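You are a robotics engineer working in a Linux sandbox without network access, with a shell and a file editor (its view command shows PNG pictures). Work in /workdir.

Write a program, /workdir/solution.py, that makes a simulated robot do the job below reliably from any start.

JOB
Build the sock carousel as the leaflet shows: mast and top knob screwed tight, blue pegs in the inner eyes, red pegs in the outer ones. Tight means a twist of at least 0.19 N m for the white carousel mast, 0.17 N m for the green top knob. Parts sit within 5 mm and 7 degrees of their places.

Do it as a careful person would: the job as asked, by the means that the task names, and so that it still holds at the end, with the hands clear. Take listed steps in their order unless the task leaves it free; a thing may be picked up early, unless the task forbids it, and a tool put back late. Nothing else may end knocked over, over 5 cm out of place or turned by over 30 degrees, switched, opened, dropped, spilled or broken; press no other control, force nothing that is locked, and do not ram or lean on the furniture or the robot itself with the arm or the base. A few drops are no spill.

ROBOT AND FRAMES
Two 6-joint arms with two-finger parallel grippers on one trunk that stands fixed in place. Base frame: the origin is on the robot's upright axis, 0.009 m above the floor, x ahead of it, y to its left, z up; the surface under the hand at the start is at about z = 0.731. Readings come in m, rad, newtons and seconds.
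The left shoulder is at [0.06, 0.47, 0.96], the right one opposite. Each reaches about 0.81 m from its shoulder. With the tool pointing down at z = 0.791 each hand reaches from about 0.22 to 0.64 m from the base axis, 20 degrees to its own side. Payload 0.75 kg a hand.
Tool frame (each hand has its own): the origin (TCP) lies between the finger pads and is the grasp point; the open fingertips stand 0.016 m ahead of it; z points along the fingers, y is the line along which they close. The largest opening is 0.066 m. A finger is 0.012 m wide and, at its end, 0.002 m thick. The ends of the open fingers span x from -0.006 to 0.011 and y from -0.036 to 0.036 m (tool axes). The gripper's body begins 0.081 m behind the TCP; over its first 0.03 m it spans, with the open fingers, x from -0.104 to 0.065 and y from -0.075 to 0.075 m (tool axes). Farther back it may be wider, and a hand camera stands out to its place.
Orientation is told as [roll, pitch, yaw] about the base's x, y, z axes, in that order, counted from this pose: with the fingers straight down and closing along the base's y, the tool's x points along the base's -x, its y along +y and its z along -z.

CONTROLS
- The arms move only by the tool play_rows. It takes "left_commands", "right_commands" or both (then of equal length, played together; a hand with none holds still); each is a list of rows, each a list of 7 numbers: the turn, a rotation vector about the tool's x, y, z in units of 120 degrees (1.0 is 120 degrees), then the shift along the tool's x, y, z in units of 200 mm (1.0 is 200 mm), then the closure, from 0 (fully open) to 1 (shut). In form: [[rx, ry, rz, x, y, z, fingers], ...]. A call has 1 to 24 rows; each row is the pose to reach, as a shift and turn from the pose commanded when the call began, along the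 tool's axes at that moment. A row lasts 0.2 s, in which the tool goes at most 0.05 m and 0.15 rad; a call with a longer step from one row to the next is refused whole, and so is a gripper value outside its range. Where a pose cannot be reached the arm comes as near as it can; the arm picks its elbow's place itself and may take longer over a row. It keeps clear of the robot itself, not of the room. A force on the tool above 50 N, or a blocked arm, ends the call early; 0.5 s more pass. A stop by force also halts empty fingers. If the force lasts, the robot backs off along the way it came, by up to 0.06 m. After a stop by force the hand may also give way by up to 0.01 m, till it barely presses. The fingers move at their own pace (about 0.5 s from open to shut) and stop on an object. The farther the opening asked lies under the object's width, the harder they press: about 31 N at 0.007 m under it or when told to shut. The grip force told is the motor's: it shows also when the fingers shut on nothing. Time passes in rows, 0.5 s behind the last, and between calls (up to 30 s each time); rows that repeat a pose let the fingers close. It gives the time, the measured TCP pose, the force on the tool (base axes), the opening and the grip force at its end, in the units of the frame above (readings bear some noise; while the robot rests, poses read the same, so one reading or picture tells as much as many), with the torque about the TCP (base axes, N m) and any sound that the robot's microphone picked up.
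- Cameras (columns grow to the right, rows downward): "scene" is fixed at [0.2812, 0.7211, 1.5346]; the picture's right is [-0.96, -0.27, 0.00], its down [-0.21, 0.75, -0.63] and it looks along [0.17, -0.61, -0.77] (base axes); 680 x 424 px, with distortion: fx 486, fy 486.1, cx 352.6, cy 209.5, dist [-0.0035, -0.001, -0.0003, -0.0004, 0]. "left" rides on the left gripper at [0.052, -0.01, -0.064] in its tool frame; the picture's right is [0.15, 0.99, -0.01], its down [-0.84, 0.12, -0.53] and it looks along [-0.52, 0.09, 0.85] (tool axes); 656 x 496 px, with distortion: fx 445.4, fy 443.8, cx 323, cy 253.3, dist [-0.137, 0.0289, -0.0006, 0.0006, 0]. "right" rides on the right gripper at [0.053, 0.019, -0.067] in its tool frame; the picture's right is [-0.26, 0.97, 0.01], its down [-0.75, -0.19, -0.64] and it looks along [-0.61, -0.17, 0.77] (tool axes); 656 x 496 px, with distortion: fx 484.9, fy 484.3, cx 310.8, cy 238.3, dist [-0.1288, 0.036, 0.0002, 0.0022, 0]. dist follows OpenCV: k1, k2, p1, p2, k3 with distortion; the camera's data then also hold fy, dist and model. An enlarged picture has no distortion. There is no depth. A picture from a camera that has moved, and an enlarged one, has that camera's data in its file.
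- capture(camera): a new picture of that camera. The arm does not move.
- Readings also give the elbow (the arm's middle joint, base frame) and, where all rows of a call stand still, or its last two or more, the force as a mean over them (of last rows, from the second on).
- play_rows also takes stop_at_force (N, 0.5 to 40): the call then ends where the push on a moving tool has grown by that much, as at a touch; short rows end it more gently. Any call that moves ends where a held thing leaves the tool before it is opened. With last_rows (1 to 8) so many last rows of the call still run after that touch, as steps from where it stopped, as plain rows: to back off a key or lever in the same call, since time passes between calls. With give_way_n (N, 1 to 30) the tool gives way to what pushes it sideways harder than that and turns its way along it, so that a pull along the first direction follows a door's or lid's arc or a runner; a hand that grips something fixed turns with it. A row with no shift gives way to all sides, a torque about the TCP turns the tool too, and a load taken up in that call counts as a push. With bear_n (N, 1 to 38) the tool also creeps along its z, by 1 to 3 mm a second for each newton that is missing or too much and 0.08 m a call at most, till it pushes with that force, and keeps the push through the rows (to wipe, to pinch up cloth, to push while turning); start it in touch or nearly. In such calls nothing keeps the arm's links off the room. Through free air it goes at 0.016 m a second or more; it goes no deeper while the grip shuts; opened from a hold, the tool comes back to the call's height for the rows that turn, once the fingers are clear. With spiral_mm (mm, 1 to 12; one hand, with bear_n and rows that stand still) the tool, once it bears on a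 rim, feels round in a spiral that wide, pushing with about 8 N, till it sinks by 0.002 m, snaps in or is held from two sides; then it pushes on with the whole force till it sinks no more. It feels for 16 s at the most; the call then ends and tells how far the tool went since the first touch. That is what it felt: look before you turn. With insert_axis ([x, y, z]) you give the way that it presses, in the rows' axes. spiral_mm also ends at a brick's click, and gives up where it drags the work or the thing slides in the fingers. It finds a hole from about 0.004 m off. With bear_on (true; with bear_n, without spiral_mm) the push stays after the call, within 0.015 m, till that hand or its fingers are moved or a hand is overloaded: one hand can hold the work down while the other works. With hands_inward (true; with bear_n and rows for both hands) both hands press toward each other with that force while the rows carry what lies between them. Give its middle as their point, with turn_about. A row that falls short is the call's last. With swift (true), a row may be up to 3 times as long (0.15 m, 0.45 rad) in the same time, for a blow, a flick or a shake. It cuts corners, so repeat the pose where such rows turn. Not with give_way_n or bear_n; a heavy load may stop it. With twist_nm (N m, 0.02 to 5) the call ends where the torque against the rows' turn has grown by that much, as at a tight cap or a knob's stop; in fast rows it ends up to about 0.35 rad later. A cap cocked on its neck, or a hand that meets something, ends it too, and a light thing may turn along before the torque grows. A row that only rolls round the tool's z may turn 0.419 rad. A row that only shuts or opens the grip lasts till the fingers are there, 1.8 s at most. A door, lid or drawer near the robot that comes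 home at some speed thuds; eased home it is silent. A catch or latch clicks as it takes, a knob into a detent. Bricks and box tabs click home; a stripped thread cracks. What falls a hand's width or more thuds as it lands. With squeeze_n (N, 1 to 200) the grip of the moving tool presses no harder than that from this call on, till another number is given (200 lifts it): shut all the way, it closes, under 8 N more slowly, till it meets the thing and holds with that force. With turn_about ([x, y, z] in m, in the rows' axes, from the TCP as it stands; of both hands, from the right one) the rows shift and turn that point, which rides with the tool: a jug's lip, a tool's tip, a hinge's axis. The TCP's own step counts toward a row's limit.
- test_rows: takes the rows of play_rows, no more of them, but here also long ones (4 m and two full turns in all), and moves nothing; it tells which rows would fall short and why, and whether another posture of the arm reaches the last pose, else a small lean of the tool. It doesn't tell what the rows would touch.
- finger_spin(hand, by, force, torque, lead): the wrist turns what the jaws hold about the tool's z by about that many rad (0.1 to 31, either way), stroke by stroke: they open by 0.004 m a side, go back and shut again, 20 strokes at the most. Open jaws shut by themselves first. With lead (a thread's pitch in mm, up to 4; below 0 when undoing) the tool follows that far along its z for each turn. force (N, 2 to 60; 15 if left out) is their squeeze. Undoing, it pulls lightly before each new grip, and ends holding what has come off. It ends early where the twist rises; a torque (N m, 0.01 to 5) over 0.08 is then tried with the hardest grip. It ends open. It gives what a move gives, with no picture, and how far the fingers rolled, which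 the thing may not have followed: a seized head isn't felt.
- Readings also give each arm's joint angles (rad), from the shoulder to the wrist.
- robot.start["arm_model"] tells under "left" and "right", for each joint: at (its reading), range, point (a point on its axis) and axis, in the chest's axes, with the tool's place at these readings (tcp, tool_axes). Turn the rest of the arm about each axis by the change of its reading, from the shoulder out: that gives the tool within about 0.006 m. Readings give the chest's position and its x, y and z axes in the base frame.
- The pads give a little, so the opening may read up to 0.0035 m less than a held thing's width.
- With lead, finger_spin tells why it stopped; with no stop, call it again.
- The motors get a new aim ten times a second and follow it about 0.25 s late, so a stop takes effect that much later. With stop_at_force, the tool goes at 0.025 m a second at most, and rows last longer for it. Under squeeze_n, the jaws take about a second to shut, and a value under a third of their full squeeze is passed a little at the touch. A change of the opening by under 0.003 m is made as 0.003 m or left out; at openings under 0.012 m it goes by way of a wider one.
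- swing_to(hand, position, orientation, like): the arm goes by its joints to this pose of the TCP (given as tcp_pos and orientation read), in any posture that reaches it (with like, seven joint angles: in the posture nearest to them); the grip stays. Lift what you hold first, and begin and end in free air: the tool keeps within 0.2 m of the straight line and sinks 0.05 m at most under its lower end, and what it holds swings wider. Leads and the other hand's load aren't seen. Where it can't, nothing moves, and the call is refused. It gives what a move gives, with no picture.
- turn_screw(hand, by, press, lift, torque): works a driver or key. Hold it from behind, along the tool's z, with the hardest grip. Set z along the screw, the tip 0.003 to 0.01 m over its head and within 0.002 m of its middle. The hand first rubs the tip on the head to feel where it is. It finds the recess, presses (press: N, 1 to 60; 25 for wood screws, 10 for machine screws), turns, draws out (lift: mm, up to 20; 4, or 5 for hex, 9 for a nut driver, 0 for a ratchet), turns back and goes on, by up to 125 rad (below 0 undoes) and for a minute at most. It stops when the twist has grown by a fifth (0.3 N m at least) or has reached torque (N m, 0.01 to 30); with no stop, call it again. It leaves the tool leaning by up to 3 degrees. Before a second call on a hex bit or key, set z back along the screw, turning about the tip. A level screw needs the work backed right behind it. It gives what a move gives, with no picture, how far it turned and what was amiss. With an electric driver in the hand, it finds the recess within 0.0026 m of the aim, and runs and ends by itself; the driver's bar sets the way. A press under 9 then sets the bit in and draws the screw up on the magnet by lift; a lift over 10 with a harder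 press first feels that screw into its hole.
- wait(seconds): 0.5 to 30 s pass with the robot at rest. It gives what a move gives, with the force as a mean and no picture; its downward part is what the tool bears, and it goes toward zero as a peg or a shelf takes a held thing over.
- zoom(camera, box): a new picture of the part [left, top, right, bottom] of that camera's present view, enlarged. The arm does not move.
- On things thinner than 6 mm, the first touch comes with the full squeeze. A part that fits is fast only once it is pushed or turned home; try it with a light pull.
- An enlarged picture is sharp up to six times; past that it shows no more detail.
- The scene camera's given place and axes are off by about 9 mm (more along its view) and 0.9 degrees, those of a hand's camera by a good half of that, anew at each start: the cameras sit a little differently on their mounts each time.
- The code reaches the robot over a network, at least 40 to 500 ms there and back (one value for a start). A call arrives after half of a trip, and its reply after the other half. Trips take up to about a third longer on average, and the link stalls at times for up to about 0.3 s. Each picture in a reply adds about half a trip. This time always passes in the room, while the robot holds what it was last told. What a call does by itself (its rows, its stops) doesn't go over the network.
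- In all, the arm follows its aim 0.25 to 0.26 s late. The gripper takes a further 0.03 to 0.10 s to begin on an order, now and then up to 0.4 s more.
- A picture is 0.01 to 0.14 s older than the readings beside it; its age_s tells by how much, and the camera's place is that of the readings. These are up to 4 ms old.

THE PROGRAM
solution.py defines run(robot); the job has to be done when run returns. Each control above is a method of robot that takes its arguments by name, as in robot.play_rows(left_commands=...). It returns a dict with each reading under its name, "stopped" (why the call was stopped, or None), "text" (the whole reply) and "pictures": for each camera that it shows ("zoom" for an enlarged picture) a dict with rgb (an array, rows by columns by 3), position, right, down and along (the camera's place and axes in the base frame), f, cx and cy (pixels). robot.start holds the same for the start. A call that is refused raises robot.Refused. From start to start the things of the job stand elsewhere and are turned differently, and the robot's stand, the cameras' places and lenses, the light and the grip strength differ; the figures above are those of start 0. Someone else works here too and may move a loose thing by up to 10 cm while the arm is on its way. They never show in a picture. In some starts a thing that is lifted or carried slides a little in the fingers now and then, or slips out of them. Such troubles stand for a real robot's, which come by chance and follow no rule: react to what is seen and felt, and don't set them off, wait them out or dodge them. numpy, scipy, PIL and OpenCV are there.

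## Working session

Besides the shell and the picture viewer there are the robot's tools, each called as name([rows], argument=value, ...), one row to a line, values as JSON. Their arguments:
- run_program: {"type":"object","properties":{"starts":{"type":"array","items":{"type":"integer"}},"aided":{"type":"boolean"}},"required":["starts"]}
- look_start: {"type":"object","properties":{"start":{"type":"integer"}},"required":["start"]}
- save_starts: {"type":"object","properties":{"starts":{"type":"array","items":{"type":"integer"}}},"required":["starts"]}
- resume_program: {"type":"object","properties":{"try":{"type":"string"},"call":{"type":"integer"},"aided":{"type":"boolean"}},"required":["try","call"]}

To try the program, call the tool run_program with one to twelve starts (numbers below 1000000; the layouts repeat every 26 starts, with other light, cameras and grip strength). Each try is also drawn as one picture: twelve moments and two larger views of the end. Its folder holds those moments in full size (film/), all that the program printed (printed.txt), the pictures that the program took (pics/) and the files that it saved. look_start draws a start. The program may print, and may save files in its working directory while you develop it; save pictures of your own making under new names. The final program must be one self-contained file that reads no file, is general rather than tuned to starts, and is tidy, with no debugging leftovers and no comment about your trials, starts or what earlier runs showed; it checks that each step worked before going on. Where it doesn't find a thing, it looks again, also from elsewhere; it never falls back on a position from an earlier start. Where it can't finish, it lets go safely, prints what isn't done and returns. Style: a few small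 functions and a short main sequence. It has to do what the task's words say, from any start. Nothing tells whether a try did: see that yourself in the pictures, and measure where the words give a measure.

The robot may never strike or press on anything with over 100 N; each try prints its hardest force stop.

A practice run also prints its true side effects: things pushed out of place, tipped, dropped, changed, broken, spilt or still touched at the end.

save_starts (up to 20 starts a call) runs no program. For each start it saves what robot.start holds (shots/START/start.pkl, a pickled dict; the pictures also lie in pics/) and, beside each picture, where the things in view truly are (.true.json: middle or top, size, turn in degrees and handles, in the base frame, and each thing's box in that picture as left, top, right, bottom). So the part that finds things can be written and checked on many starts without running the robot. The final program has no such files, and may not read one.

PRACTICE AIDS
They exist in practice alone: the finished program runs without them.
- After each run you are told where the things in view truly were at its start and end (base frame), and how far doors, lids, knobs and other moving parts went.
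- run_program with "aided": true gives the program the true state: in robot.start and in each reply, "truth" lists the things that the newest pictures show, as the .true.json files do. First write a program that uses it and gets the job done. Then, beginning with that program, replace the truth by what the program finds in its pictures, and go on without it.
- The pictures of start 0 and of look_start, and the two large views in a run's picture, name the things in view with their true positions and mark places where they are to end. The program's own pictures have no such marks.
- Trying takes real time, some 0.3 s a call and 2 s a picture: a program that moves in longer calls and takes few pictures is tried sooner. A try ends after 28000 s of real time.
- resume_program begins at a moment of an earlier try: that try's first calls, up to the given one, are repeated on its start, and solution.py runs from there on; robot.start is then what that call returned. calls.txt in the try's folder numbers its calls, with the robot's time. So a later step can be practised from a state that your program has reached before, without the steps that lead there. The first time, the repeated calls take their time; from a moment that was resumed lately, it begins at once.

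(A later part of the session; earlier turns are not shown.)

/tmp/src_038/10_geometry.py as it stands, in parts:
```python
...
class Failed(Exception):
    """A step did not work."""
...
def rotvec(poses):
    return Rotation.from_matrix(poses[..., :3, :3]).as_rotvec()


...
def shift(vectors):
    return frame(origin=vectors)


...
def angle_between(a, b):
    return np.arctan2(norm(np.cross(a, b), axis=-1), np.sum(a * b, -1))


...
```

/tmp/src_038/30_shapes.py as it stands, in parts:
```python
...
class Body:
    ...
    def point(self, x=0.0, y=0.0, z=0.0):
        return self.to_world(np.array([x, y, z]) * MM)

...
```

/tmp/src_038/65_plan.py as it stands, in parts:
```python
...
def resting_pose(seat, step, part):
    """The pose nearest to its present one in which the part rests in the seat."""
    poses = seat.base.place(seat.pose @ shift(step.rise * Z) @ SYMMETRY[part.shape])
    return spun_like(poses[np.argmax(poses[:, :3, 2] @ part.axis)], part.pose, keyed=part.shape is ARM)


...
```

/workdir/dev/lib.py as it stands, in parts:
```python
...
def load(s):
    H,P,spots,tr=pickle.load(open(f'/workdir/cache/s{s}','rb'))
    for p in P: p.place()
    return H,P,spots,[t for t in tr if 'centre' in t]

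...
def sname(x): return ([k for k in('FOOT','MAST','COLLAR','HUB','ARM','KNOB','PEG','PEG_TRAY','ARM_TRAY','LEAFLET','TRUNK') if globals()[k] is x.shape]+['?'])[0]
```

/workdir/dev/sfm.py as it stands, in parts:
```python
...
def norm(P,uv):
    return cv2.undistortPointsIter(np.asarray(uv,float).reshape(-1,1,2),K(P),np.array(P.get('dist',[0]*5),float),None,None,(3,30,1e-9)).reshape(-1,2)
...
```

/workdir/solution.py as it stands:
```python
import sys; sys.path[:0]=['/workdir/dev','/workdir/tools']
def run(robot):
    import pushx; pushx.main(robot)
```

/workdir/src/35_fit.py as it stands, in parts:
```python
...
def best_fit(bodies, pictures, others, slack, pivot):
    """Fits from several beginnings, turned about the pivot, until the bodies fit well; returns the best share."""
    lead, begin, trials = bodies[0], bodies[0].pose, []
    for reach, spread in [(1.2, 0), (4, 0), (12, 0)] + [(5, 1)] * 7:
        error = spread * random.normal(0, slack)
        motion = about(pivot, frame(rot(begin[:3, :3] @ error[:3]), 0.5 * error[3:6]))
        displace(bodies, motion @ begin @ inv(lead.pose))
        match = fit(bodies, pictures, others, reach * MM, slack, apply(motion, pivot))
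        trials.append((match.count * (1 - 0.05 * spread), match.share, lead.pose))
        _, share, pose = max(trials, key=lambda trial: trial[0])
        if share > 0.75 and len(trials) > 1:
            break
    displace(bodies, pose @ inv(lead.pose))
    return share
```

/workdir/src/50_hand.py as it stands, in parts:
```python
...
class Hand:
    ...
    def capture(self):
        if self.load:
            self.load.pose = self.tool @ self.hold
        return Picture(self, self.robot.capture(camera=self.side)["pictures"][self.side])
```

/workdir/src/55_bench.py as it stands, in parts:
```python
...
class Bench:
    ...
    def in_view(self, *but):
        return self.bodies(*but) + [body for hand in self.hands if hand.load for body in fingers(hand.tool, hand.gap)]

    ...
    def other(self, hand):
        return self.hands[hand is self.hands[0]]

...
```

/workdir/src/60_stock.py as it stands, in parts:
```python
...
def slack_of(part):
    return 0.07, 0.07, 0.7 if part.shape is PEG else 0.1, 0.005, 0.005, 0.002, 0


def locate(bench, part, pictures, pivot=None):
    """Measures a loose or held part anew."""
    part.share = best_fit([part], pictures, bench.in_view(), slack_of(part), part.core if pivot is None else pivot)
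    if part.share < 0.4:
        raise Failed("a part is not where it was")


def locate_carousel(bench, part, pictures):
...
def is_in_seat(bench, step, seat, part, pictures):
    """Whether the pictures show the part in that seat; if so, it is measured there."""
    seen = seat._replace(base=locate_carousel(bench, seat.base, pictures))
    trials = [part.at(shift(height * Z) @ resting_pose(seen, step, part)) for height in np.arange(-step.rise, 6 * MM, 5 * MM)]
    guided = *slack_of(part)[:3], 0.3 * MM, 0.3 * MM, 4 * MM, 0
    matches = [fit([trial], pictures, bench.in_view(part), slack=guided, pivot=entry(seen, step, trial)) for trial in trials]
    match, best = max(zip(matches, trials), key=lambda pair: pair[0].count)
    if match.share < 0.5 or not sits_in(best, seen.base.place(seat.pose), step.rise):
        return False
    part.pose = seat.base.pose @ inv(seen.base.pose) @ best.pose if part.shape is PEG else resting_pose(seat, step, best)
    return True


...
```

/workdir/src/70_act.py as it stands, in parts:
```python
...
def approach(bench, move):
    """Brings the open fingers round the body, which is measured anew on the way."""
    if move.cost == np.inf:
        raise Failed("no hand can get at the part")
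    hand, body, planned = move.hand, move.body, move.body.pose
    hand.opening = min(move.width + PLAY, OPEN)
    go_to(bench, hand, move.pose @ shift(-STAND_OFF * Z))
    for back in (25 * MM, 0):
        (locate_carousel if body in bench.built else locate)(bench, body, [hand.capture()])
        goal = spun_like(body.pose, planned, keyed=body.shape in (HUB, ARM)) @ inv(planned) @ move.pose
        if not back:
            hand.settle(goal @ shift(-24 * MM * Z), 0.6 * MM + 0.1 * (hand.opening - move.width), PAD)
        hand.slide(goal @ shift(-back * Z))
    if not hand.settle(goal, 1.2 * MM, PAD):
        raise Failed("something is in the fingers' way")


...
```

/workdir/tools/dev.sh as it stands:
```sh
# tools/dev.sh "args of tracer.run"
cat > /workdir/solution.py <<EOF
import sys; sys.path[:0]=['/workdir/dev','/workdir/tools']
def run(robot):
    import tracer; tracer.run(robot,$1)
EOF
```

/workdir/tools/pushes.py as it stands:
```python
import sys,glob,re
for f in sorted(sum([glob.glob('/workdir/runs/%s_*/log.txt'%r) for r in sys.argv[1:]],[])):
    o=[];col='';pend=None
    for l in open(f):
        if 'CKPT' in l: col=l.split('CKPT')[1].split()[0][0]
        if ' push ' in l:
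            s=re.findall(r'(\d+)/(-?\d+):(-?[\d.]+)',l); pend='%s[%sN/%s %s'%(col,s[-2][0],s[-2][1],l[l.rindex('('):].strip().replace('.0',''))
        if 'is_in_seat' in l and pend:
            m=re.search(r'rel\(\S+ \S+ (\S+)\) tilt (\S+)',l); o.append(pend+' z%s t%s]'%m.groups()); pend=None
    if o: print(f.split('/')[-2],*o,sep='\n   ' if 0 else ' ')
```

```bash
cd /workdir && (OMP_NUM_THREADS=1 python dev/mock.py 0 1 2 3 4 5 6 > /tmp/f1.txt 2>&1 &  OMP_NUM_THREADS=1 python dev/mock.py 7 8 9 10 11 12 36 > /tmp/f2.txt 2>&1; wait); cat /tmp/f1.txt /tmp/f2.txt | cut -c1-330
```

```text
0 (559 693) (490 580) m:R18/0.2 c:L10/0.5 h:L10/0.3 a:L10/0.5 a:L10/0.6 a:L10/0.7 a:L10/1.3 k:R18/0.5 b:R10/0.1 b:R10/0.3 b:R37/0.8 b:R37/1.0 r:R10/0.1 r:L31/0.6 r:R37/1.0 SPIN45 r:R10/0.1 | sim 1583 calls 725 pics 230 cpu 33
1 (668 466) (594 495) m:R10/0.0 c:L25/1.1 h:L25/1.5 a:L31/0.9 a:L18/1.3 SPIN-90 a:L31/1.0 a:L18/1.4 k:R10/0.2 b:R10/0.1 b:R10/0.2 b:R18/0.4 b:R25/0.6 r:R10/0.2 r:R37/0.8 r:R25/1.0 SPIN45 r:R10/0.2 | sim 1573 calls 719 pics 221 cpu 35
2 (673 757) (517 639) m:R31/0.5 c:L10/0.3 h:L10/0.4 a:L10/0.6 a:L10/0.8 a:L10/0.8 a:L10/1.2 k:R37/0.8 b:R18/0.4 b:R37/0.8 b:R45/1.0 SPIN-135 b:R25/0.5 r:R10/0.2 SPIN90 r:R10/0.2 SPIN90 r:R10/0.2 SPIN90 r:R10/0.2 | sim 1635 calls 748 pics 224 cpu 41
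3 (633 607) [look 5] (504 620) m:R45/2.3 c:L10/0.3 h:L10/0.6 a:L10/0.4 a:L10/0.6 a:L10/0.6 a:L10/1.3 k:R31/0.8 b:R18/0.3 b:R25/0.6 b:R45/1.0 SPIN-135 b:R18/0.4 r:R10/0.1 r:R45/1.1 SPIN90 r:R10/0.1 SPIN90 r:R10/0.2 | sim 1729 calls 766 pics 244 cpu 41
4 (545 679) [look 5] (495 584) m:R45/1.5 c:L10/0.6 h:L10/0.2 a:L10/0.5 a:L10/0.7 a:L10/0.7 a:L10/1.3 k:R18/0.5 b:R10/0.1 b:R10/0.4 b:L25/0.6 b:R37/0.9 r:R10/0.2 r:L31/0.7 r:R10/1.3 r:R37/1.5 | sim 1450 calls 682 pics 196 cpu 25
5 (614 587) (498 581) m:R18/0.2 c:L10/0.4 h:L10/0.8 a:L10/0.5 a:L10/0.6 a:L10/0.6 a:L10/1.2 k:R25/0.5 b:R10/0.2 b:R18/0.4 b:R37/0.8 b:R45/1.0 r:R10/0.2 r:R10/1.4 r:R60/1.6 SPIN135 r:R10/0.2 | sim 1412 calls 674 pics 194 cpu 29
6 (602 648) [look 5] (515 615) m:R75/1.9 c:L18/0.5 h:L10/0.2 a:L10/0.5 a:L10/0.7 a:L10/0.7 a:L10/1.3 k:R31/0.7 b:R18/0.4 b:R25/0.6 b:R37/0.9 b:R45/1.4 r:R25/0.6 r:R10/0.8 SPIN-135 r:R10/0.2 r:R45/1.1 | sim 1663 calls 741 pics 229 cpu 34
7 (639 560) [look 5] (577 493) m:R45/2.6 c:L18/0.7 h:L18/1.4 a:L31/0.9 a:L10/1.3 SPIN-90 a:L25/1.0 a:L10/1.3 k:R10/0.2 b:R10/0.2 b:R10/0.2 b:R18/0.4 b:R25/0.6 r:R10/0.1 r:R25/0.6 r:R37/0.8 SPIN45 r:R10/0.2 | sim 1456 calls 693 pics 196 cpu 29
8 (662 679) (512 598) m:R18/0.2 c:L10/0.5 h:L10/0.2 a:L10/0.6 a:L10/0.8 a:L10/0.8 a:L10/1.3 k:R25/0.6 b:R10/0.1 b:R18/0.4 b:R37/0.8 b:R45/1.1 r:R18/0.4 r:R45/1.0 r:R60/1.6 SPIN45 r:R10/0.2 | sim 1491 calls 700 pics 203 cpu 32
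9 (635 509) [look 5] (575 490) m:R45/2.0 c:L18/0.9 h:L18/0.4 a:L25/0.9 a:R25/1.0 a:L10/1.3 SPIN90 a:L25/1.2 k:R10/0.1 b:R10/0.2 b:R10/0.2 b:R10/0.3 b:R18/0.4 r:R10/0.2 r:R18/0.5 r:R25/0.6 SPIN45 r:R10/0.2 | sim 1660 calls 742 pics 229 cpu 35
10 (522 648) (490 575) m:R10/0.2 c:L10/0.6 h:R18/1.1 a:L10/0.5 a:L10/0.6 a:L10/0.7 a:L-0/1.0 k:L10/0.2 b:R10/0.1 b:R18/0.5 b:R31/0.7 b:R45/1.1 [look 5] r:R10/0.1 r:R18/0.4 r:R37/1.4 r:R60/1.5 | sim 1490 calls 696 pics 211 cpu 27
11 (599 645) (497 585) m:R18/0.2 c:L10/0.4 h:L10/1.1 a:L10/0.5 a:L10/0.7 a:L10/0.7 a:L10/1.2 k:R25/0.6 b:R10/0.2 b:R18/0.5 b:R45/0.9 b:R45/1.2 r:R18/0.3 r:R45/1.1 SPIN45 r:R10/0.1 SPIN180 r:R10/0.1 | sim 1705 calls 755 pics 242 cpu 43
12 (727 605) [look 5] (607 500) m:R75/1.8 c:L25/1.0 h:R10/0.5 a:L37/1.1 a:L18/1.6 SPIN45 a:L37/1.3 a:L25/1.7 k:L25/0.7 b:R10/0.1 b:R18/0.4 b:R10/0.5 b:R25/0.5 r:R10/0.1 r:R31/0.7 r:R31/0.7 SPIN135 r:R10/0.2 | sim 1766 calls 772 pics 250 cpu 41
36 (521 648) (490 575) m:R10/0.2 c:L10/0.6 h:R18/1.1 a:L10/0.5 a:L10/0.6 a:L10/0.7 a:L0/1.0 k:L10/0.2 b:R10/0.1 b:R18/0.5 b:R31/0.7 b:R45/1.0 [look 5] r:R10/0.1 r:R18/0.4 r:R37/1.5 r:R60/1.6 | sim 1635 calls 730 pics 229 cpu 35
```

```bash
cd /workdir && cat > dev/refail.py <<'E'
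import sys; sys.path[:0]=['/workdir/dev','/workdir/tools']
import lib; from lib import *
_b=lib.best_fit
def bf(B,*a): c=B[0].core; s=_b(B,*a); print('%s%s %.2f %s'%(sname(B[0]),len(B),s,((B[0].core-c)*1000).round(1)),end=' '); return s
lib.best_fit=bf
for f in sorted(sum([glob.glob('/workdir/runs/%s*/fail*.pkl'%r) for r in sys.argv[1:]],[])):
    name,a,poses,tr=pickle.load(open(f,'rb'))
    for x,p in poses: x.pose=p
    print(f[14:],name,end=' ')
    try: getattr(lib,name)(*a); print('ok')
    except Failed: print('FAILED')
E
OMP_NUM_THREADS=1 python -W ignore dev/refail.py 038
```

```text
038_start1/fail0670.pkl locate ARM1 0.76 [-1.6  0.4  4.9] ok
038_start1/fail1445.pkl locate_carousel FOOT16 0.76 [0.2 0.3 0.3] ARM1 0.75 [ 0.4  0.1 -0.1] ok
038_start10/fail0320.pkl locate ARM1 0.77 [-0.9  0.4  0.3] ok
038_start10/fail0523.pkl locate ARM1 0.69 [-3.7 -2.6 -1.3] ok
038_start10/fail0610.pkl locate ARM1 0.31 [ 3.1 -2.5 -0. ] FAILED
038_start10/fail1113.pkl locate PEG1 0.60 [0.6 0.6 0.1] ok
038_start4/fail0353.pkl locate ARM1 0.80 [ 0.4 -1.6  0.3] ok
038_start4/fail0718.pkl locate PEG1 0.58 [0.4 0.4 0.3] ok
038_start5/fail0352.pkl locate MAST1 0.87 [-0.2  0.7 -0.1] ok
038_start5/fail0447.pkl locate MAST1 0.83 [ 0.4  0.7 -0.5] ok
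038_start6/fail0375.pkl locate ARM1 0.96 [-0.5  0.8 -0.8] ok
038_start7/fail0096.pkl locate_carousel FOOT1 0.05 [ 10.8 -10.2   0.1] FOOT1 0.04 [ 0.3  0.  -0.1] FAILED
038_start7/fail0503.pkl locate ARM1 0.80 [-0.1 -0.1  0.1] ok
038_start7/fail0684.pkl locate_carousel FOOT9 0.67 [-0.3  0.3  0. ] KNOB1 0.59 [ 0.1 -0.3 -2.1] ok
038_start7/fail0783.pkl locate_carousel FOOT9 0.65 [ 0.4 -0.   0. ] KNOB1 0.15 [ 1.2  1.1 -0.3] ok
038_start7/fail0880.pkl locate_carousel FOOT9 0.71 [ 0.2  0.2 -0. ] KNOB1 0.43 [ 2.   2.5 -1.7] ok
038_start8/fail0120.pkl locate_carousel FOOT1 0.04 [10.3  8.9 -0.3] FOOT1 0.04 [ 0.2 -1.5  0.5] FAILED
038_start8/fail0378.pkl locate MAST1 0.98 [ 0.1  0.1 -0.1] ok
038_start8/fail1342.pkl locate_carousel FOOT15 0.59 [-0.1  0.7  0.5] ARM1 0.78 [-0.1 -0.1  0.1] ok
```

```bash
cd /workdir && cat > /tmp/e.py <<'E'
import sys; sys.path.insert(0,'/workdir/tools'); from ed import *
sub('60_','''    part.pose = seat.base.pose @ inv(seen.base.pose) @ best.pose if part.shape is PEG else resting_pose(seat, step, best)
''','''    measured, straight = seat.base.pose @ inv(seen.base.pose) @ best.pose, resting_pose(seat, step, best)
    part.pose = measured if part.shape is PEG else shift(np.clip((measured - straight)[2, 3], -step.rise, 0) * Z) @ straight
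''')
sub('35_','''        trials.append((match.count * (1 - 0.05 * spread), match.share, lead.pose))''','''        moved = norm(lead.core - lead.at(begin).core) + 0.03 * angle_between(lead.axis, begin[:3, 2])
        trials.append((match.count * (1 - 0.05 * spread) - 1.5 * moved / MM, match.share, lead.pose))''')
fn('locate','''def locate(bench, part, pictures, pivot=None):
    """Measures a loose or held part anew."""
    seen = part.at(part.pose)
    if best_fit([seen], pictures, bench.in_view(part), slack_of(part), part.core if pivot is None else pivot) < 0.4:
        raise Failed("a part is not where it was")
    part.pose = seen.pose
''')
sub('70_','''        (locate_carousel if body in bench.built else locate)(bench, body, [hand.capture()])
''','''        with contextlib.suppress(Failed if body is bench.other(hand).load else ()):
            (locate_carousel if body in bench.built else locate)(bench, body, [hand.capture()])
''')
E
python /tmp/e.py; cat > /tmp/t8.py <<'E'
import sys; sys.path[:0]=['/workdir/dev','/workdir/tools']
import lib; from lib import *
name,a,poses,tr=pickle.load(open('/workdir/runs/038_start1/fail0670.pkl','rb'))
for x,p in poses: x.pose=p
c=a[1].core; p0=a[1].pose; _f=lib.fit
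def f(B,*a,**k): m=_f(B,*a,**k); print(m.share.round(2),m.count.round(),(B[0].core-c)*1000,rotvec(inv(p0)@B[0].pose)/DEG,(B[0].point()-p0[:3,3])*1000); return m
lib.fit=f; locate(*a); print((a[1].core-c)*1000)
E
OMP_NUM_THREADS=1 python -W ignore /tmp/t8.py
```

```text
0.74 31.0 [-0.12  0.25  0.14] [-1.04 -0.01  0.87] [0.91 0.78 0.12]
0.72 30.0 [-0.19  0.36  0.41] [-1.23 -0.25  0.78] [0.8  0.99 0.18]
0.71 28.0 [-0.07  0.22  0.36] [-1.28 -0.33  0.73] [0.89 0.86 0.07]
0.68 27.0 [ 1.36  0.34 -2.  ] [-2.84  2.09 -2.  ] [ 1.32 -0.59 -0.3 ]
0.74 37.0 [-1.3   2.06  3.79] [-4.37 -4.36 -0.71] [-0.95  4.43  0.24]
0.65 31.0 [ 0.92 -1.05  0.81] [-2.49 -1.01 -0.61] [ 1.23 -0.41 -0.04]
0.74 32.0 [-0.05  0.05  0.1 ] [-0.83 -0.16  1.  ] [ 0.97  0.64 -0.05]
0.76 37.0 [-1.57  0.41  4.95] [-2.52 -5.    1.39] [-0.61  3.44  0.9 ]
0.5 21.0 [-0.86  0.28 -6.3 ] [-3.91  9.35  2.91] [ 4.11 -0.72  1.75]
0.69 25.0 [ 0.83  0.66 -1.73] [-1.94  2.36 -1.25] [ 1.05 -0.26  0.21]
[-0.12  0.25  0.14]
```

```bash
cd /workdir; sh tools/dev.sh "stop=7"; OMP_NUM_THREADS=1 python dev/mock.py 12; python -m pyflakes --version; cat src/*.py > /tmp/all.py; python -m pyflakes /tmp/all.py
```

```text
12 (727 605) [look 5] (607 500) m:R75/1.8 c:L25/1.0 h:R10/0.5 a:L37/1.1 a:L18/1.6 SPIN45 a:L37/1.3 a:L25/1.7 k:L25/0.7 b:R10/0.1 b:R18/0.4 b:R10/0.5 b:R25/0.5 r:R10/0.1 r:R31/0.7 r:R31/0.7 SPIN135 r:R10/0.2 | sim 1766 calls 774 pics 250 cpu 41
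python3.13: No module named pyflakes
python3.13: No module named pyflakes
```

run_program(starts=[9,29,31,33,34,36,37,38], aided=true)

```text
start 9: the program ran to its end; ended at 2356 s after 1335 calls; force stops 1, the hardest at 61 N; side effects: none; picture: runs/041_start9/film.png
truly, at the start (base frame, m): weighted carousel foot middle [0.383, -0.08, 0.758], turned -120.0 degrees; black thrust collar middle [0.498, 0.13, 0.745], turned 22.0 degrees; green square hub middle [0.487, 0.257, 0.754], turned -93.0 degrees; white carousel arm middle [0.3, 0.186, 0.757], turned 83.0 degrees; blue swivel peg middle [0.404, -0.277, 0.777], turned -163.0 degrees; red swivel peg middle [0.32, -0.28, 0.777], turned -37.0 degrees; white carousel arm middle [0.341, 0.203, 0.757], turned -89.0 degrees; blue swivel peg middle [0.379, -0.235, 0.774], turned 101.0 degrees; red swivel peg middle [0.319, -0.235, 0.777], turned -18.0 degrees; white carousel arm middle [0.391, 0.196, 0.756], turned 89.0 degrees; blue swivel peg middle [0.322, -0.324, 0.777], turned -88.0 degrees; red swivel peg middle [0.406, -0.321, 0.777], turned -65.0 degrees; white carousel arm middle [0.437, 0.169, 0.757], turned 87.0 degrees; blue swivel peg middle [0.324, -0.369, 0.777], turned -88.0 degrees; red swivel peg middle [0.407, -0.366, 0.777], turned 79.0 degrees; white carousel mast middle [0.455, -0.436, 0.752], turned -7.0 degrees
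truly, at the end (base frame, m): weighted carousel foot middle [0.313, -0.054, 0.758], turned -132.0 degrees; green square hub middle [0.313, -0.055, 0.916], turned 141.0 degrees; white carousel arm middle [0.267, -0.11, 0.92], turned -129.0 degrees; blue swivel peg middle [0.269, -0.108, 0.914], turned -170.0 degrees; red swivel peg middle [0.221, 0.021, 0.912], turned -28.0 degrees; white carousel arm middle [0.257, -0.009, 0.92], turned 141.0 degrees; blue swivel peg middle [0.358, 0.0, 0.914], turned 7.0 degrees; red swivel peg middle [0.237, -0.146, 0.912], turned -51.0 degrees; white carousel arm middle [0.359, 0.001, 0.92], turned 51.0 degrees; blue swivel peg middle [0.367, -0.099, 0.914], turned -114.0 degrees; red swivel peg middle [0.39, 0.039, 0.913], turned 125.0 degrees; white carousel arm middle [0.369, -0.101, 0.92], turned -39.0 degrees; blue swivel peg middle [0.259, -0.01, 0.914], turned -102.0 degrees; red swivel peg middle [0.404, -0.13, 0.913], turned 67.0 degrees; white carousel mast middle [0.313, -0.054, 0.859], turned 44.0 degrees; green top knob middle [0.313, -0.054, 0.95], turned 98.0 degrees
Setback: the carousel is not where it was

start 29: the program ran to its end; ended at 1379 s after 674 calls; force stops 0; side effects: sc mast on the floor; picture: runs/041_start29/film.png
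truly, at the start (base frame, m): weighted carousel foot middle [0.467, -0.017, 0.755], turned -155.0 degrees; black thrust collar middle [0.548, 0.278, 0.74], turned 6.0 degrees; green square hub middle [0.507, 0.38, 0.75], turned 39.0 degrees; white carousel arm middle [0.311, 0.289, 0.753], turned 87.0 degrees; blue swivel peg middle [0.504, -0.172, 0.776], turned 97.0 degrees; red swivel peg middle [0.437, -0.29, 0.776], turned 67.0 degrees; white carousel arm middle [0.361, 0.241, 0.746], turned -83.0 degrees; blue swivel peg middle [0.425, -0.242, 0.776], turned -77.0 degrees; red swivel peg middle [0.516, -0.221, 0.776], turned 151.0 degrees; white carousel arm middle [0.401, 0.314, 0.753], turned -81.0 degrees; blue swivel peg middle [0.414, -0.194, 0.776], turned 153.0 degrees; red swivel peg middle [0.527, -0.269, 0.776], turned 102.0 degrees; white carousel arm middle [0.45, 0.329, 0.75], turned 112.0 degrees; blue swivel peg middle [0.448, -0.338, 0.776], turned -59.0 degrees; red swivel peg middle [0.539, -0.317, 0.776], turned -77.0 degrees; white carousel mast middle [0.496, -0.394, 0.748], turned -70.0 degrees
truly, at the end (base frame, m): weighted carousel foot middle [0.365, 0.066, 0.755], turned -155.0 degrees; black thrust collar middle [0.548, 0.278, 0.74], turned 6.0 degrees; green square hub middle [0.507, 0.38, 0.75], turned 39.0 degrees; white carousel arm middle [0.326, 0.287, 0.741], turned 88.0 degrees; blue swivel peg middle [0.504, -0.172, 0.776], turned 97.0 degrees; red swivel peg middle [0.437, -0.29, 0.776], turned 67.0 degrees; white carousel arm middle [0.361, 0.241, 0.746], turned -83.0 degrees; blue swivel peg middle [0.425, -0.242, 0.776], turned -77.0 degrees; red swivel peg middle [0.516, -0.221, 0.776], turned 151.0 degrees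; white carousel arm middle [0.401, 0.314, 0.753], turned -81.0 degrees; blue swivel peg middle [0.414, -0.194, 0.776], turned 153.0 degrees; red swivel peg middle [0.527, -0.269, 0.776], turned 102.0 degrees; white carousel arm middle [0.45, 0.329, 0.75], turned 112.0 degrees; blue swivel peg middle [0.448, -0.338, 0.776], turned -59.0 degrees; red swivel peg middle [0.539, -0.317, 0.776], turned -77.0 degrees; green top knob middle [0.612, -0.156, 0.747], turned -34.0 degrees
Setback: a part is not where it was
Setback: a part is not where it was
Setback: the fingers did not close on the part
Setback: the part slipped out of the fingers
Setback: no hand can get at the part
Setback: no hand can get at the part
Setback: a part is not where it seemed to be
Giving up: a part is not where it seemed to be. Not done: white mast, black collar, green hub, white arms, green knob, blue pegs, red pegs.

start 31: the program ran to its end; ended at 2782 s after 1326 calls; force stops 0; side effects: none; picture: runs/041_start31/film.png
truly, at the start (base frame, m): weighted carousel foot middle [0.436, -0.018, 0.768], turned 69.0 degrees; black thrust collar middle [0.591, 0.216, 0.753], turned -91.0 degrees; green square hub middle [0.596, 0.291, 0.763], turned 90.0 degrees; white carousel arm middle [0.354, 0.294, 0.763], turned 85.0 degrees; blue swivel peg middle [0.279, -0.153, 0.79], turned 169.0 degrees; red swivel peg middle [0.342, -0.32, 0.79], turned -52.0 degrees; white carousel arm middle [0.406, 0.281, 0.764], turned 86.0 degrees; blue swivel peg middle [0.352, -0.27, 0.79], turned 86.0 degrees; red swivel peg middle [0.362, -0.221, 0.79], turned 53.0 degrees; white carousel arm middle [0.457, 0.269, 0.766], turned -95.0 degrees; blue swivel peg middle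 [0.259, -0.252, 0.79], turned -74.0 degrees; red swivel peg middle [0.249, -0.301, 0.79], turned 10.0 degrees; white carousel arm middle [0.51, 0.253, 0.766], turned 85.0 degrees; blue swivel peg middle [0.372, -0.171, 0.79], turned 0.0 degrees; red swivel peg middle [0.269, -0.202, 0.79], turned 117.0 degrees; white carousel mast middle [0.405, -0.395, 0.846], turned -56.0 degrees
truly, at the end (base frame, m): weighted carousel foot middle [0.323, 0.058, 0.768], turned 72.0 degrees; green square hub middle [0.324, 0.059, 0.946], turned -119.0 degrees; white carousel arm middle [0.363, 0.131, 0.952], turned 61.0 degrees; blue swivel peg middle [0.255, 0.096, 0.945], turned 75.0 degrees; red swivel peg middle [0.388, 0.177, 0.943], turned -148.0 degrees; white carousel arm middle [0.395, 0.02, 0.952], turned -29.0 degrees; blue swivel peg middle [0.394, 0.021, 0.944], turned -155.0 degrees; red swivel peg middle [0.206, 0.124, 0.943], turned -83.0 degrees; white carousel arm middle [0.284, -0.013, 0.952], turned -119.0 degrees; blue swivel peg middle [0.285, -0.01, 0.945], turned -86.0 degrees; red swivel peg middle [0.442, -0.006, 0.943], turned 123.0 degrees; white carousel arm middle [0.252, 0.098, 0.952], turned 151.0 degrees; blue swivel peg middle [0.361, 0.128, 0.945], turned -117.0 degrees; red swivel peg middle [0.257, -0.06, 0.946], turned -154.0 degrees; white carousel mast middle [0.323, 0.058, 0.882], turned 33.0 degrees; green top knob middle [0.323, 0.058, 0.985], turned 15.0 degrees
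Setback: the part would not go in

start 33: the program ran to its end; ended at 2549 s after 1457 calls; force stops 0; side effects: none; picture: runs/041_start33/film.png
truly, at the start (base frame, m): weighted carousel foot middle [0.43, -0.05, 0.759], turned 7.0 degrees; black thrust collar middle [0.527, 0.129, 0.744], turned -96.0 degrees; green square hub middle [0.534, 0.204, 0.754], turned 81.0 degrees; white carousel arm middle [0.298, 0.183, 0.757], turned 88.0 degrees; blue swivel peg middle [0.287, -0.245, 0.782], turned -10.0 degrees; red swivel peg middle [0.284, -0.349, 0.782], turned -178.0 degrees; white carousel arm middle [0.348, 0.206, 0.754], turned 83.0 degrees; blue swivel peg middle [0.381, -0.352, 0.782], turned -83.0 degrees; red swivel peg middle [0.384, -0.248, 0.782], turned 133.0 degrees; white carousel arm middle [0.398, 0.171, 0.757], turned 88.0 degrees; blue swivel peg middle [0.359, -0.316, 0.777], turned 49.0 degrees; red swivel peg middle [0.285, -0.297, 0.782], turned 125.0 degrees; white carousel arm middle [0.462, 0.173, 0.757], turned -99.0 degrees; blue swivel peg middle [0.257, -0.394, 0.777], turned -6.0 degrees; red swivel peg middle [0.351, -0.402, 0.777], turned 46.0 degrees; white carousel mast middle [0.474, -0.461, 0.751], turned -83.0 degrees
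truly, at the end (base frame, m): weighted carousel foot middle [0.314, -0.047, 0.759], turned 11.0 degrees; green square hub middle [0.314, -0.047, 0.942], turned 157.0 degrees; white carousel arm middle [0.237, -0.015, 0.949], turned 157.0 degrees; blue swivel peg middle [0.389, -0.078, 0.941], turned 24.0 degrees; red swivel peg middle [0.261, -0.176, 0.941], turned 63.0 degrees; white carousel arm middle [0.347, 0.03, 0.949], turned 67.0 degrees; blue swivel peg middle [0.284, -0.122, 0.941], turned 49.0 degrees; red swivel peg middle [0.442, -0.1, 0.939], turned -171.0 degrees; white carousel arm middle [0.283, -0.125, 0.948], turned -113.0 degrees; blue swivel peg middle [0.345, 0.027, 0.941], turned -19.0 degrees; red swivel peg middle [0.368, 0.08, 0.939], turned 58.0 degrees; white carousel arm middle [0.392, -0.08, 0.948], turned -23.0 degrees; blue swivel peg middle [0.239, -0.016, 0.941], turned -31.0 degrees; red swivel peg middle [0.186, 0.006, 0.939], turned 17.0 degrees; white carousel mast middle [0.314, -0.047, 0.876], turned 172.0 degrees; green top knob middle [0.314, -0.047, 0.983], turned 72.0 degrees
Setback: something is in the fingers' way

start 34: the program ran to its end; ended at 2738 s after 1357 calls; force stops 0; side effects: none; picture: runs/041_start34/film.png
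truly, at the start (base frame, m): weighted carousel foot middle [0.538, 0.006, 0.765], turned -103.0 degrees; black thrust collar middle [0.516, 0.232, 0.752], turned 4.0 degrees; green square hub middle [0.5, 0.331, 0.76], turned -79.0 degrees; white carousel arm middle [0.321, 0.235, 0.763], turned -79.0 degrees; blue swivel peg middle [0.45, -0.255, 0.78], turned -13.0 degrees; red swivel peg middle [0.47, -0.201, 0.784], turned -85.0 degrees; white carousel arm middle [0.375, 0.246, 0.761], turned 103.0 degrees; blue swivel peg middle [0.411, -0.243, 0.781], turned -32.0 degrees; red swivel peg middle [0.362, -0.215, 0.78], turned -174.0 degrees; white carousel arm middle [0.412, 0.27, 0.76], turned 105.0 degrees; blue swivel peg middle [0.395, -0.297, 0.784], turned -85.0 degrees; red swivel peg middle [0.478, -0.29, 0.784], turned 129.0 degrees; white carousel arm middle [0.45, 0.272, 0.76], turned 103.0 degrees; blue swivel peg middle [0.399, -0.341, 0.784], turned -85.0 degrees; red swivel peg middle [0.482, -0.334, 0.784], turned -85.0 degrees; white carousel mast middle [0.582, -0.309, 0.837], turned -26.0 degrees
truly, at the end (base frame, m): weighted carousel foot middle [0.342, 0.068, 0.765], turned -101.0 degrees; green square hub middle [0.341, 0.068, 0.922], turned 161.0 degrees; white carousel arm middle [0.365, 0.136, 0.927], turned 71.0 degrees; blue swivel peg middle [0.276, 0.091, 0.92], turned -19.0 degrees; red swivel peg middle [0.302, -0.044, 0.919], turned -148.0 degrees; white carousel arm middle [0.318, 0.0, 0.927], turned -109.0 degrees; blue swivel peg middle [0.319, 0.003, 0.92], turned -23.0 degrees; red swivel peg middle [0.453, 0.029, 0.918], turned -169.0 degrees; white carousel arm middle [0.409, 0.044, 0.927], turned -19.0 degrees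; blue swivel peg middle [0.364, 0.134, 0.92], turned 27.0 degrees; red swivel peg middle [0.38, 0.18, 0.918], turned -105.0 degrees; white carousel arm middle [0.273, 0.092, 0.927], turned 161.0 degrees; blue swivel peg middle [0.407, 0.045, 0.92], turned 24.0 degrees; red swivel peg middle [0.229, 0.107, 0.918], turned 150.0 degrees; white carousel mast middle [0.342, 0.068, 0.865], turned 171.0 degrees; green top knob middle [0.342, 0.068, 0.956], turned 148.0 degrees
Setback: a part is not where it was

start 36: the program ran to its end; ended at 2063 s after 1225 calls; force stops 0; side effects: none; picture: runs/041_start36/film.png
truly, at the start (base frame, m): weighted carousel foot middle [0.403, 0.082, 0.762], turned -111.0 degrees; black thrust collar middle [0.514, 0.279, 0.747], turned 139.0 degrees; green square hub middle [0.476, -0.111, 0.757], turned -154.0 degrees; white carousel arm middle [0.264, 0.344, 0.76], turned -91.0 degrees; blue swivel peg middle [0.392, -0.158, 0.784], turned -15.0 degrees; red swivel peg middle [0.387, -0.108, 0.784], turned 155.0 degrees; white carousel arm middle [0.317, 0.331, 0.76], turned 73.0 degrees; blue swivel peg middle [0.298, -0.168, 0.784], turned -84.0 degrees; red swivel peg middle [0.293, -0.118, 0.784], turned -40.0 degrees; white carousel arm middle [0.377, 0.354, 0.757], turned 97.0 degrees; blue swivel peg middle [0.398, -0.209, 0.784], turned -91.0 degrees; red swivel peg middle [0.303, -0.218, 0.784], turned -94.0 degrees; white carousel arm middle [0.439, 0.346, 0.756], turned 107.0 degrees; blue swivel peg middle [0.309, -0.269, 0.784], turned -84.0 degrees; red swivel peg middle [0.396, -0.301, 0.755], turned 27.0 degrees; white carousel mast middle [0.43, -0.306, 0.839], turned -157.0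 degrees
truly, at the end (base frame, m): weighted carousel foot middle [0.295, 0.044, 0.762], turned -107.0 degrees; green square hub middle [0.295, 0.044, 0.94], turned -90.0 degrees; white carousel arm middle [0.296, -0.038, 0.945], turned -90.0 degrees; blue swivel peg middle [0.294, 0.122, 0.938], turned 168.0 degrees; red swivel peg middle [0.296, -0.09, 0.936], turned -179.0 degrees; white carousel arm middle [0.377, 0.044, 0.945], turned 0.0 degrees; blue swivel peg middle [0.296, -0.035, 0.938], turned -148.0 degrees; red swivel peg middle [0.294, 0.177, 0.936], turned 43.0 degrees; white carousel arm middle [0.214, 0.043, 0.945], turned -180.0 degrees; blue swivel peg middle [0.374, 0.044, 0.938], turned 74.0 degrees; red swivel peg middle [0.429, 0.045, 0.936], turned 58.0 degrees; white carousel arm middle [0.295, 0.126, 0.945], turned 90.0 degrees; blue swivel peg middle [0.217, 0.044, 0.938], turned -165.0 degrees; red swivel peg middle [0.161, 0.043, 0.936], turned -57.0 degrees; white carousel mast middle [0.295, 0.044, 0.875], turned -171.0 degrees; green top knob middle [0.295, 0.044, 0.979], turned -143.0 degrees

start 37: the program ran to its end; ended at 1958 s after 1159 calls; force stops 0; side effects: none; picture: runs/041_start37/film.png
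truly, at the start (base frame, m): weighted carousel foot middle [0.465, 0.032, 0.774], turned 176.0 degrees; black thrust collar middle [0.522, 0.295, 0.759], turned 131.0 degrees; green square hub middle [0.508, 0.389, 0.769], turned 74.0 degrees; white carousel arm middle [0.277, 0.33, 0.772], turned -89.0 degrees; blue swivel peg middle [0.32, -0.125, 0.797], turned -87.0 degrees; red swivel peg middle [0.324, -0.229, 0.797], turned -29.0 degrees; white carousel arm middle [0.331, 0.331, 0.772], turned -89.0 degrees; blue swivel peg middle [0.327, -0.281, 0.797], turned 31.0 degrees; red swivel peg middle [0.419, -0.173, 0.797], turned 101.0 degrees; white carousel arm middle [0.385, 0.331, 0.77], turned 91.0 degrees; blue swivel peg middle [0.417, -0.121, 0.797], turned -134.0 degrees; red swivel peg middle [0.421, -0.224, 0.797], turned 161.0 degrees; white carousel arm middle [0.431, 0.318, 0.772], turned 82.0 degrees; blue swivel peg middle [0.424, -0.276, 0.797], turned -157.0 degrees; red swivel peg middle [0.322, -0.177, 0.797], turned 164.0 degrees; white carousel mast middle [0.516, -0.289, 0.858], turned 50.0 degrees
truly, at the end (base frame, m): weighted carousel foot middle [0.33, 0.055, 0.774], turned 178.0 degrees; green square hub middle [0.33, 0.055, 0.957], turned -106.0 degrees; white carousel arm middle [0.41, 0.032, 0.963], turned -16.0 degrees; blue swivel peg middle [0.252, 0.077, 0.955], turned 178.0 degrees; red swivel peg middle [0.367, 0.188, 0.954], turned 170.0 degrees; white carousel arm middle [0.352, 0.136, 0.963], turned 74.0 degrees; blue swivel peg middle [0.408, 0.033, 0.955], turned 152.0 degrees; red swivel peg middle [0.197, 0.093, 0.953], turned -60.0 degrees; white carousel arm middle [0.249, 0.078, 0.963], turned 164.0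 degrees; blue swivel peg middle [0.308, -0.022, 0.955], turned 28.0 degrees; red swivel peg middle [0.462, 0.018, 0.954], turned -18.0 degrees; white carousel arm middle [0.307, -0.025, 0.963], turned -106.0 degrees; blue swivel peg middle [0.352, 0.133, 0.955], turned 99.0 degrees; red swivel peg middle [0.293, -0.078, 0.954], turned -148.0 degrees; white carousel mast middle [0.33, 0.055, 0.89], turned -139.0 degrees; green top knob middle [0.33, 0.055, 0.997], turned -102.0 degrees

start 38: the program ran to its end; ended at 3237 s after 1658 calls; force stops 0; side effects: none; picture: runs/041_start38/film.png
truly, at the start (base frame, m): weighted carousel foot middle [0.531, -0.085, 0.77], turned -93.0 degrees; black thrust collar middle [0.586, 0.129, 0.755], turned -1.0 degrees; green square hub middle [0.507, -0.264, 0.765], turned -59.0 degrees; white carousel arm middle [0.355, 0.231, 0.768], turned -95.0 degrees; blue swivel peg middle [0.424, -0.382, 0.79], turned 135.0 degrees; red swivel peg middle [0.417, -0.238, 0.79], turned -87.0 degrees; white carousel arm middle [0.405, 0.226, 0.768], turned -95.0 degrees; blue swivel peg middle [0.33, -0.29, 0.79], turned -87.0 degrees; red swivel peg middle [0.42, -0.286, 0.79], turned -87.0 degrees; white carousel arm middle [0.458, 0.236, 0.764], turned 85.0 degrees; blue swivel peg middle [0.422, -0.334, 0.79], turned -148.0 degrees; red swivel peg middle [0.332, -0.338, 0.79], turned 113.0 degrees; white carousel arm middle [0.506, 0.202, 0.768], turned -119.0 degrees; blue swivel peg middle [0.334, -0.386, 0.79], turned -102.0 degrees; red swivel peg middle [0.328, -0.242, 0.79], turned 5.0 degrees; white carousel mast middle [0.474, -0.486, 0.763], turned 78.0 degrees
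truly, at the end (base frame, m): weighted carousel foot middle [0.349, -0.066, 0.77], turned -98.0 degrees; green square hub middle [0.349, -0.066, 0.939], turned 89.0 degrees; white carousel arm middle [0.271, -0.065, 0.944], turned 179.0 degrees; blue swivel peg middle [0.424, -0.068, 0.937], turned -51.0 degrees; red swivel peg middle [0.477, -0.069, 0.935], turned 81.0 degrees; white carousel arm middle [0.35, 0.011, 0.944], turned 89.0 degrees; blue swivel peg middle [0.347, -0.141, 0.937], turned 71.0 degrees; red swivel peg middle [0.352, 0.061, 0.936], turned 45.0 degrees; white carousel arm middle [0.347, -0.144, 0.944], turned -91.0 degrees; blue swivel peg middle [0.35, 0.008, 0.937], turned 8.0 degrees; red swivel peg middle [0.346, -0.194, 0.936], turned 60.0 degrees; white carousel arm middle [0.426, -0.068, 0.944], turned -1.0 degrees; blue swivel peg middle [0.274, -0.065, 0.938], turned -164.0 degrees; red swivel peg middle [0.221, -0.064, 0.938], turned 34.0 degrees; white carousel mast middle [0.349, -0.066, 0.877], turned -34.0 degrees; green top knob middle [0.349, -0.066, 0.976], turned 89.0 degrees
Setback: a part is not where it was
Setback: the part would not line up with its seat
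```

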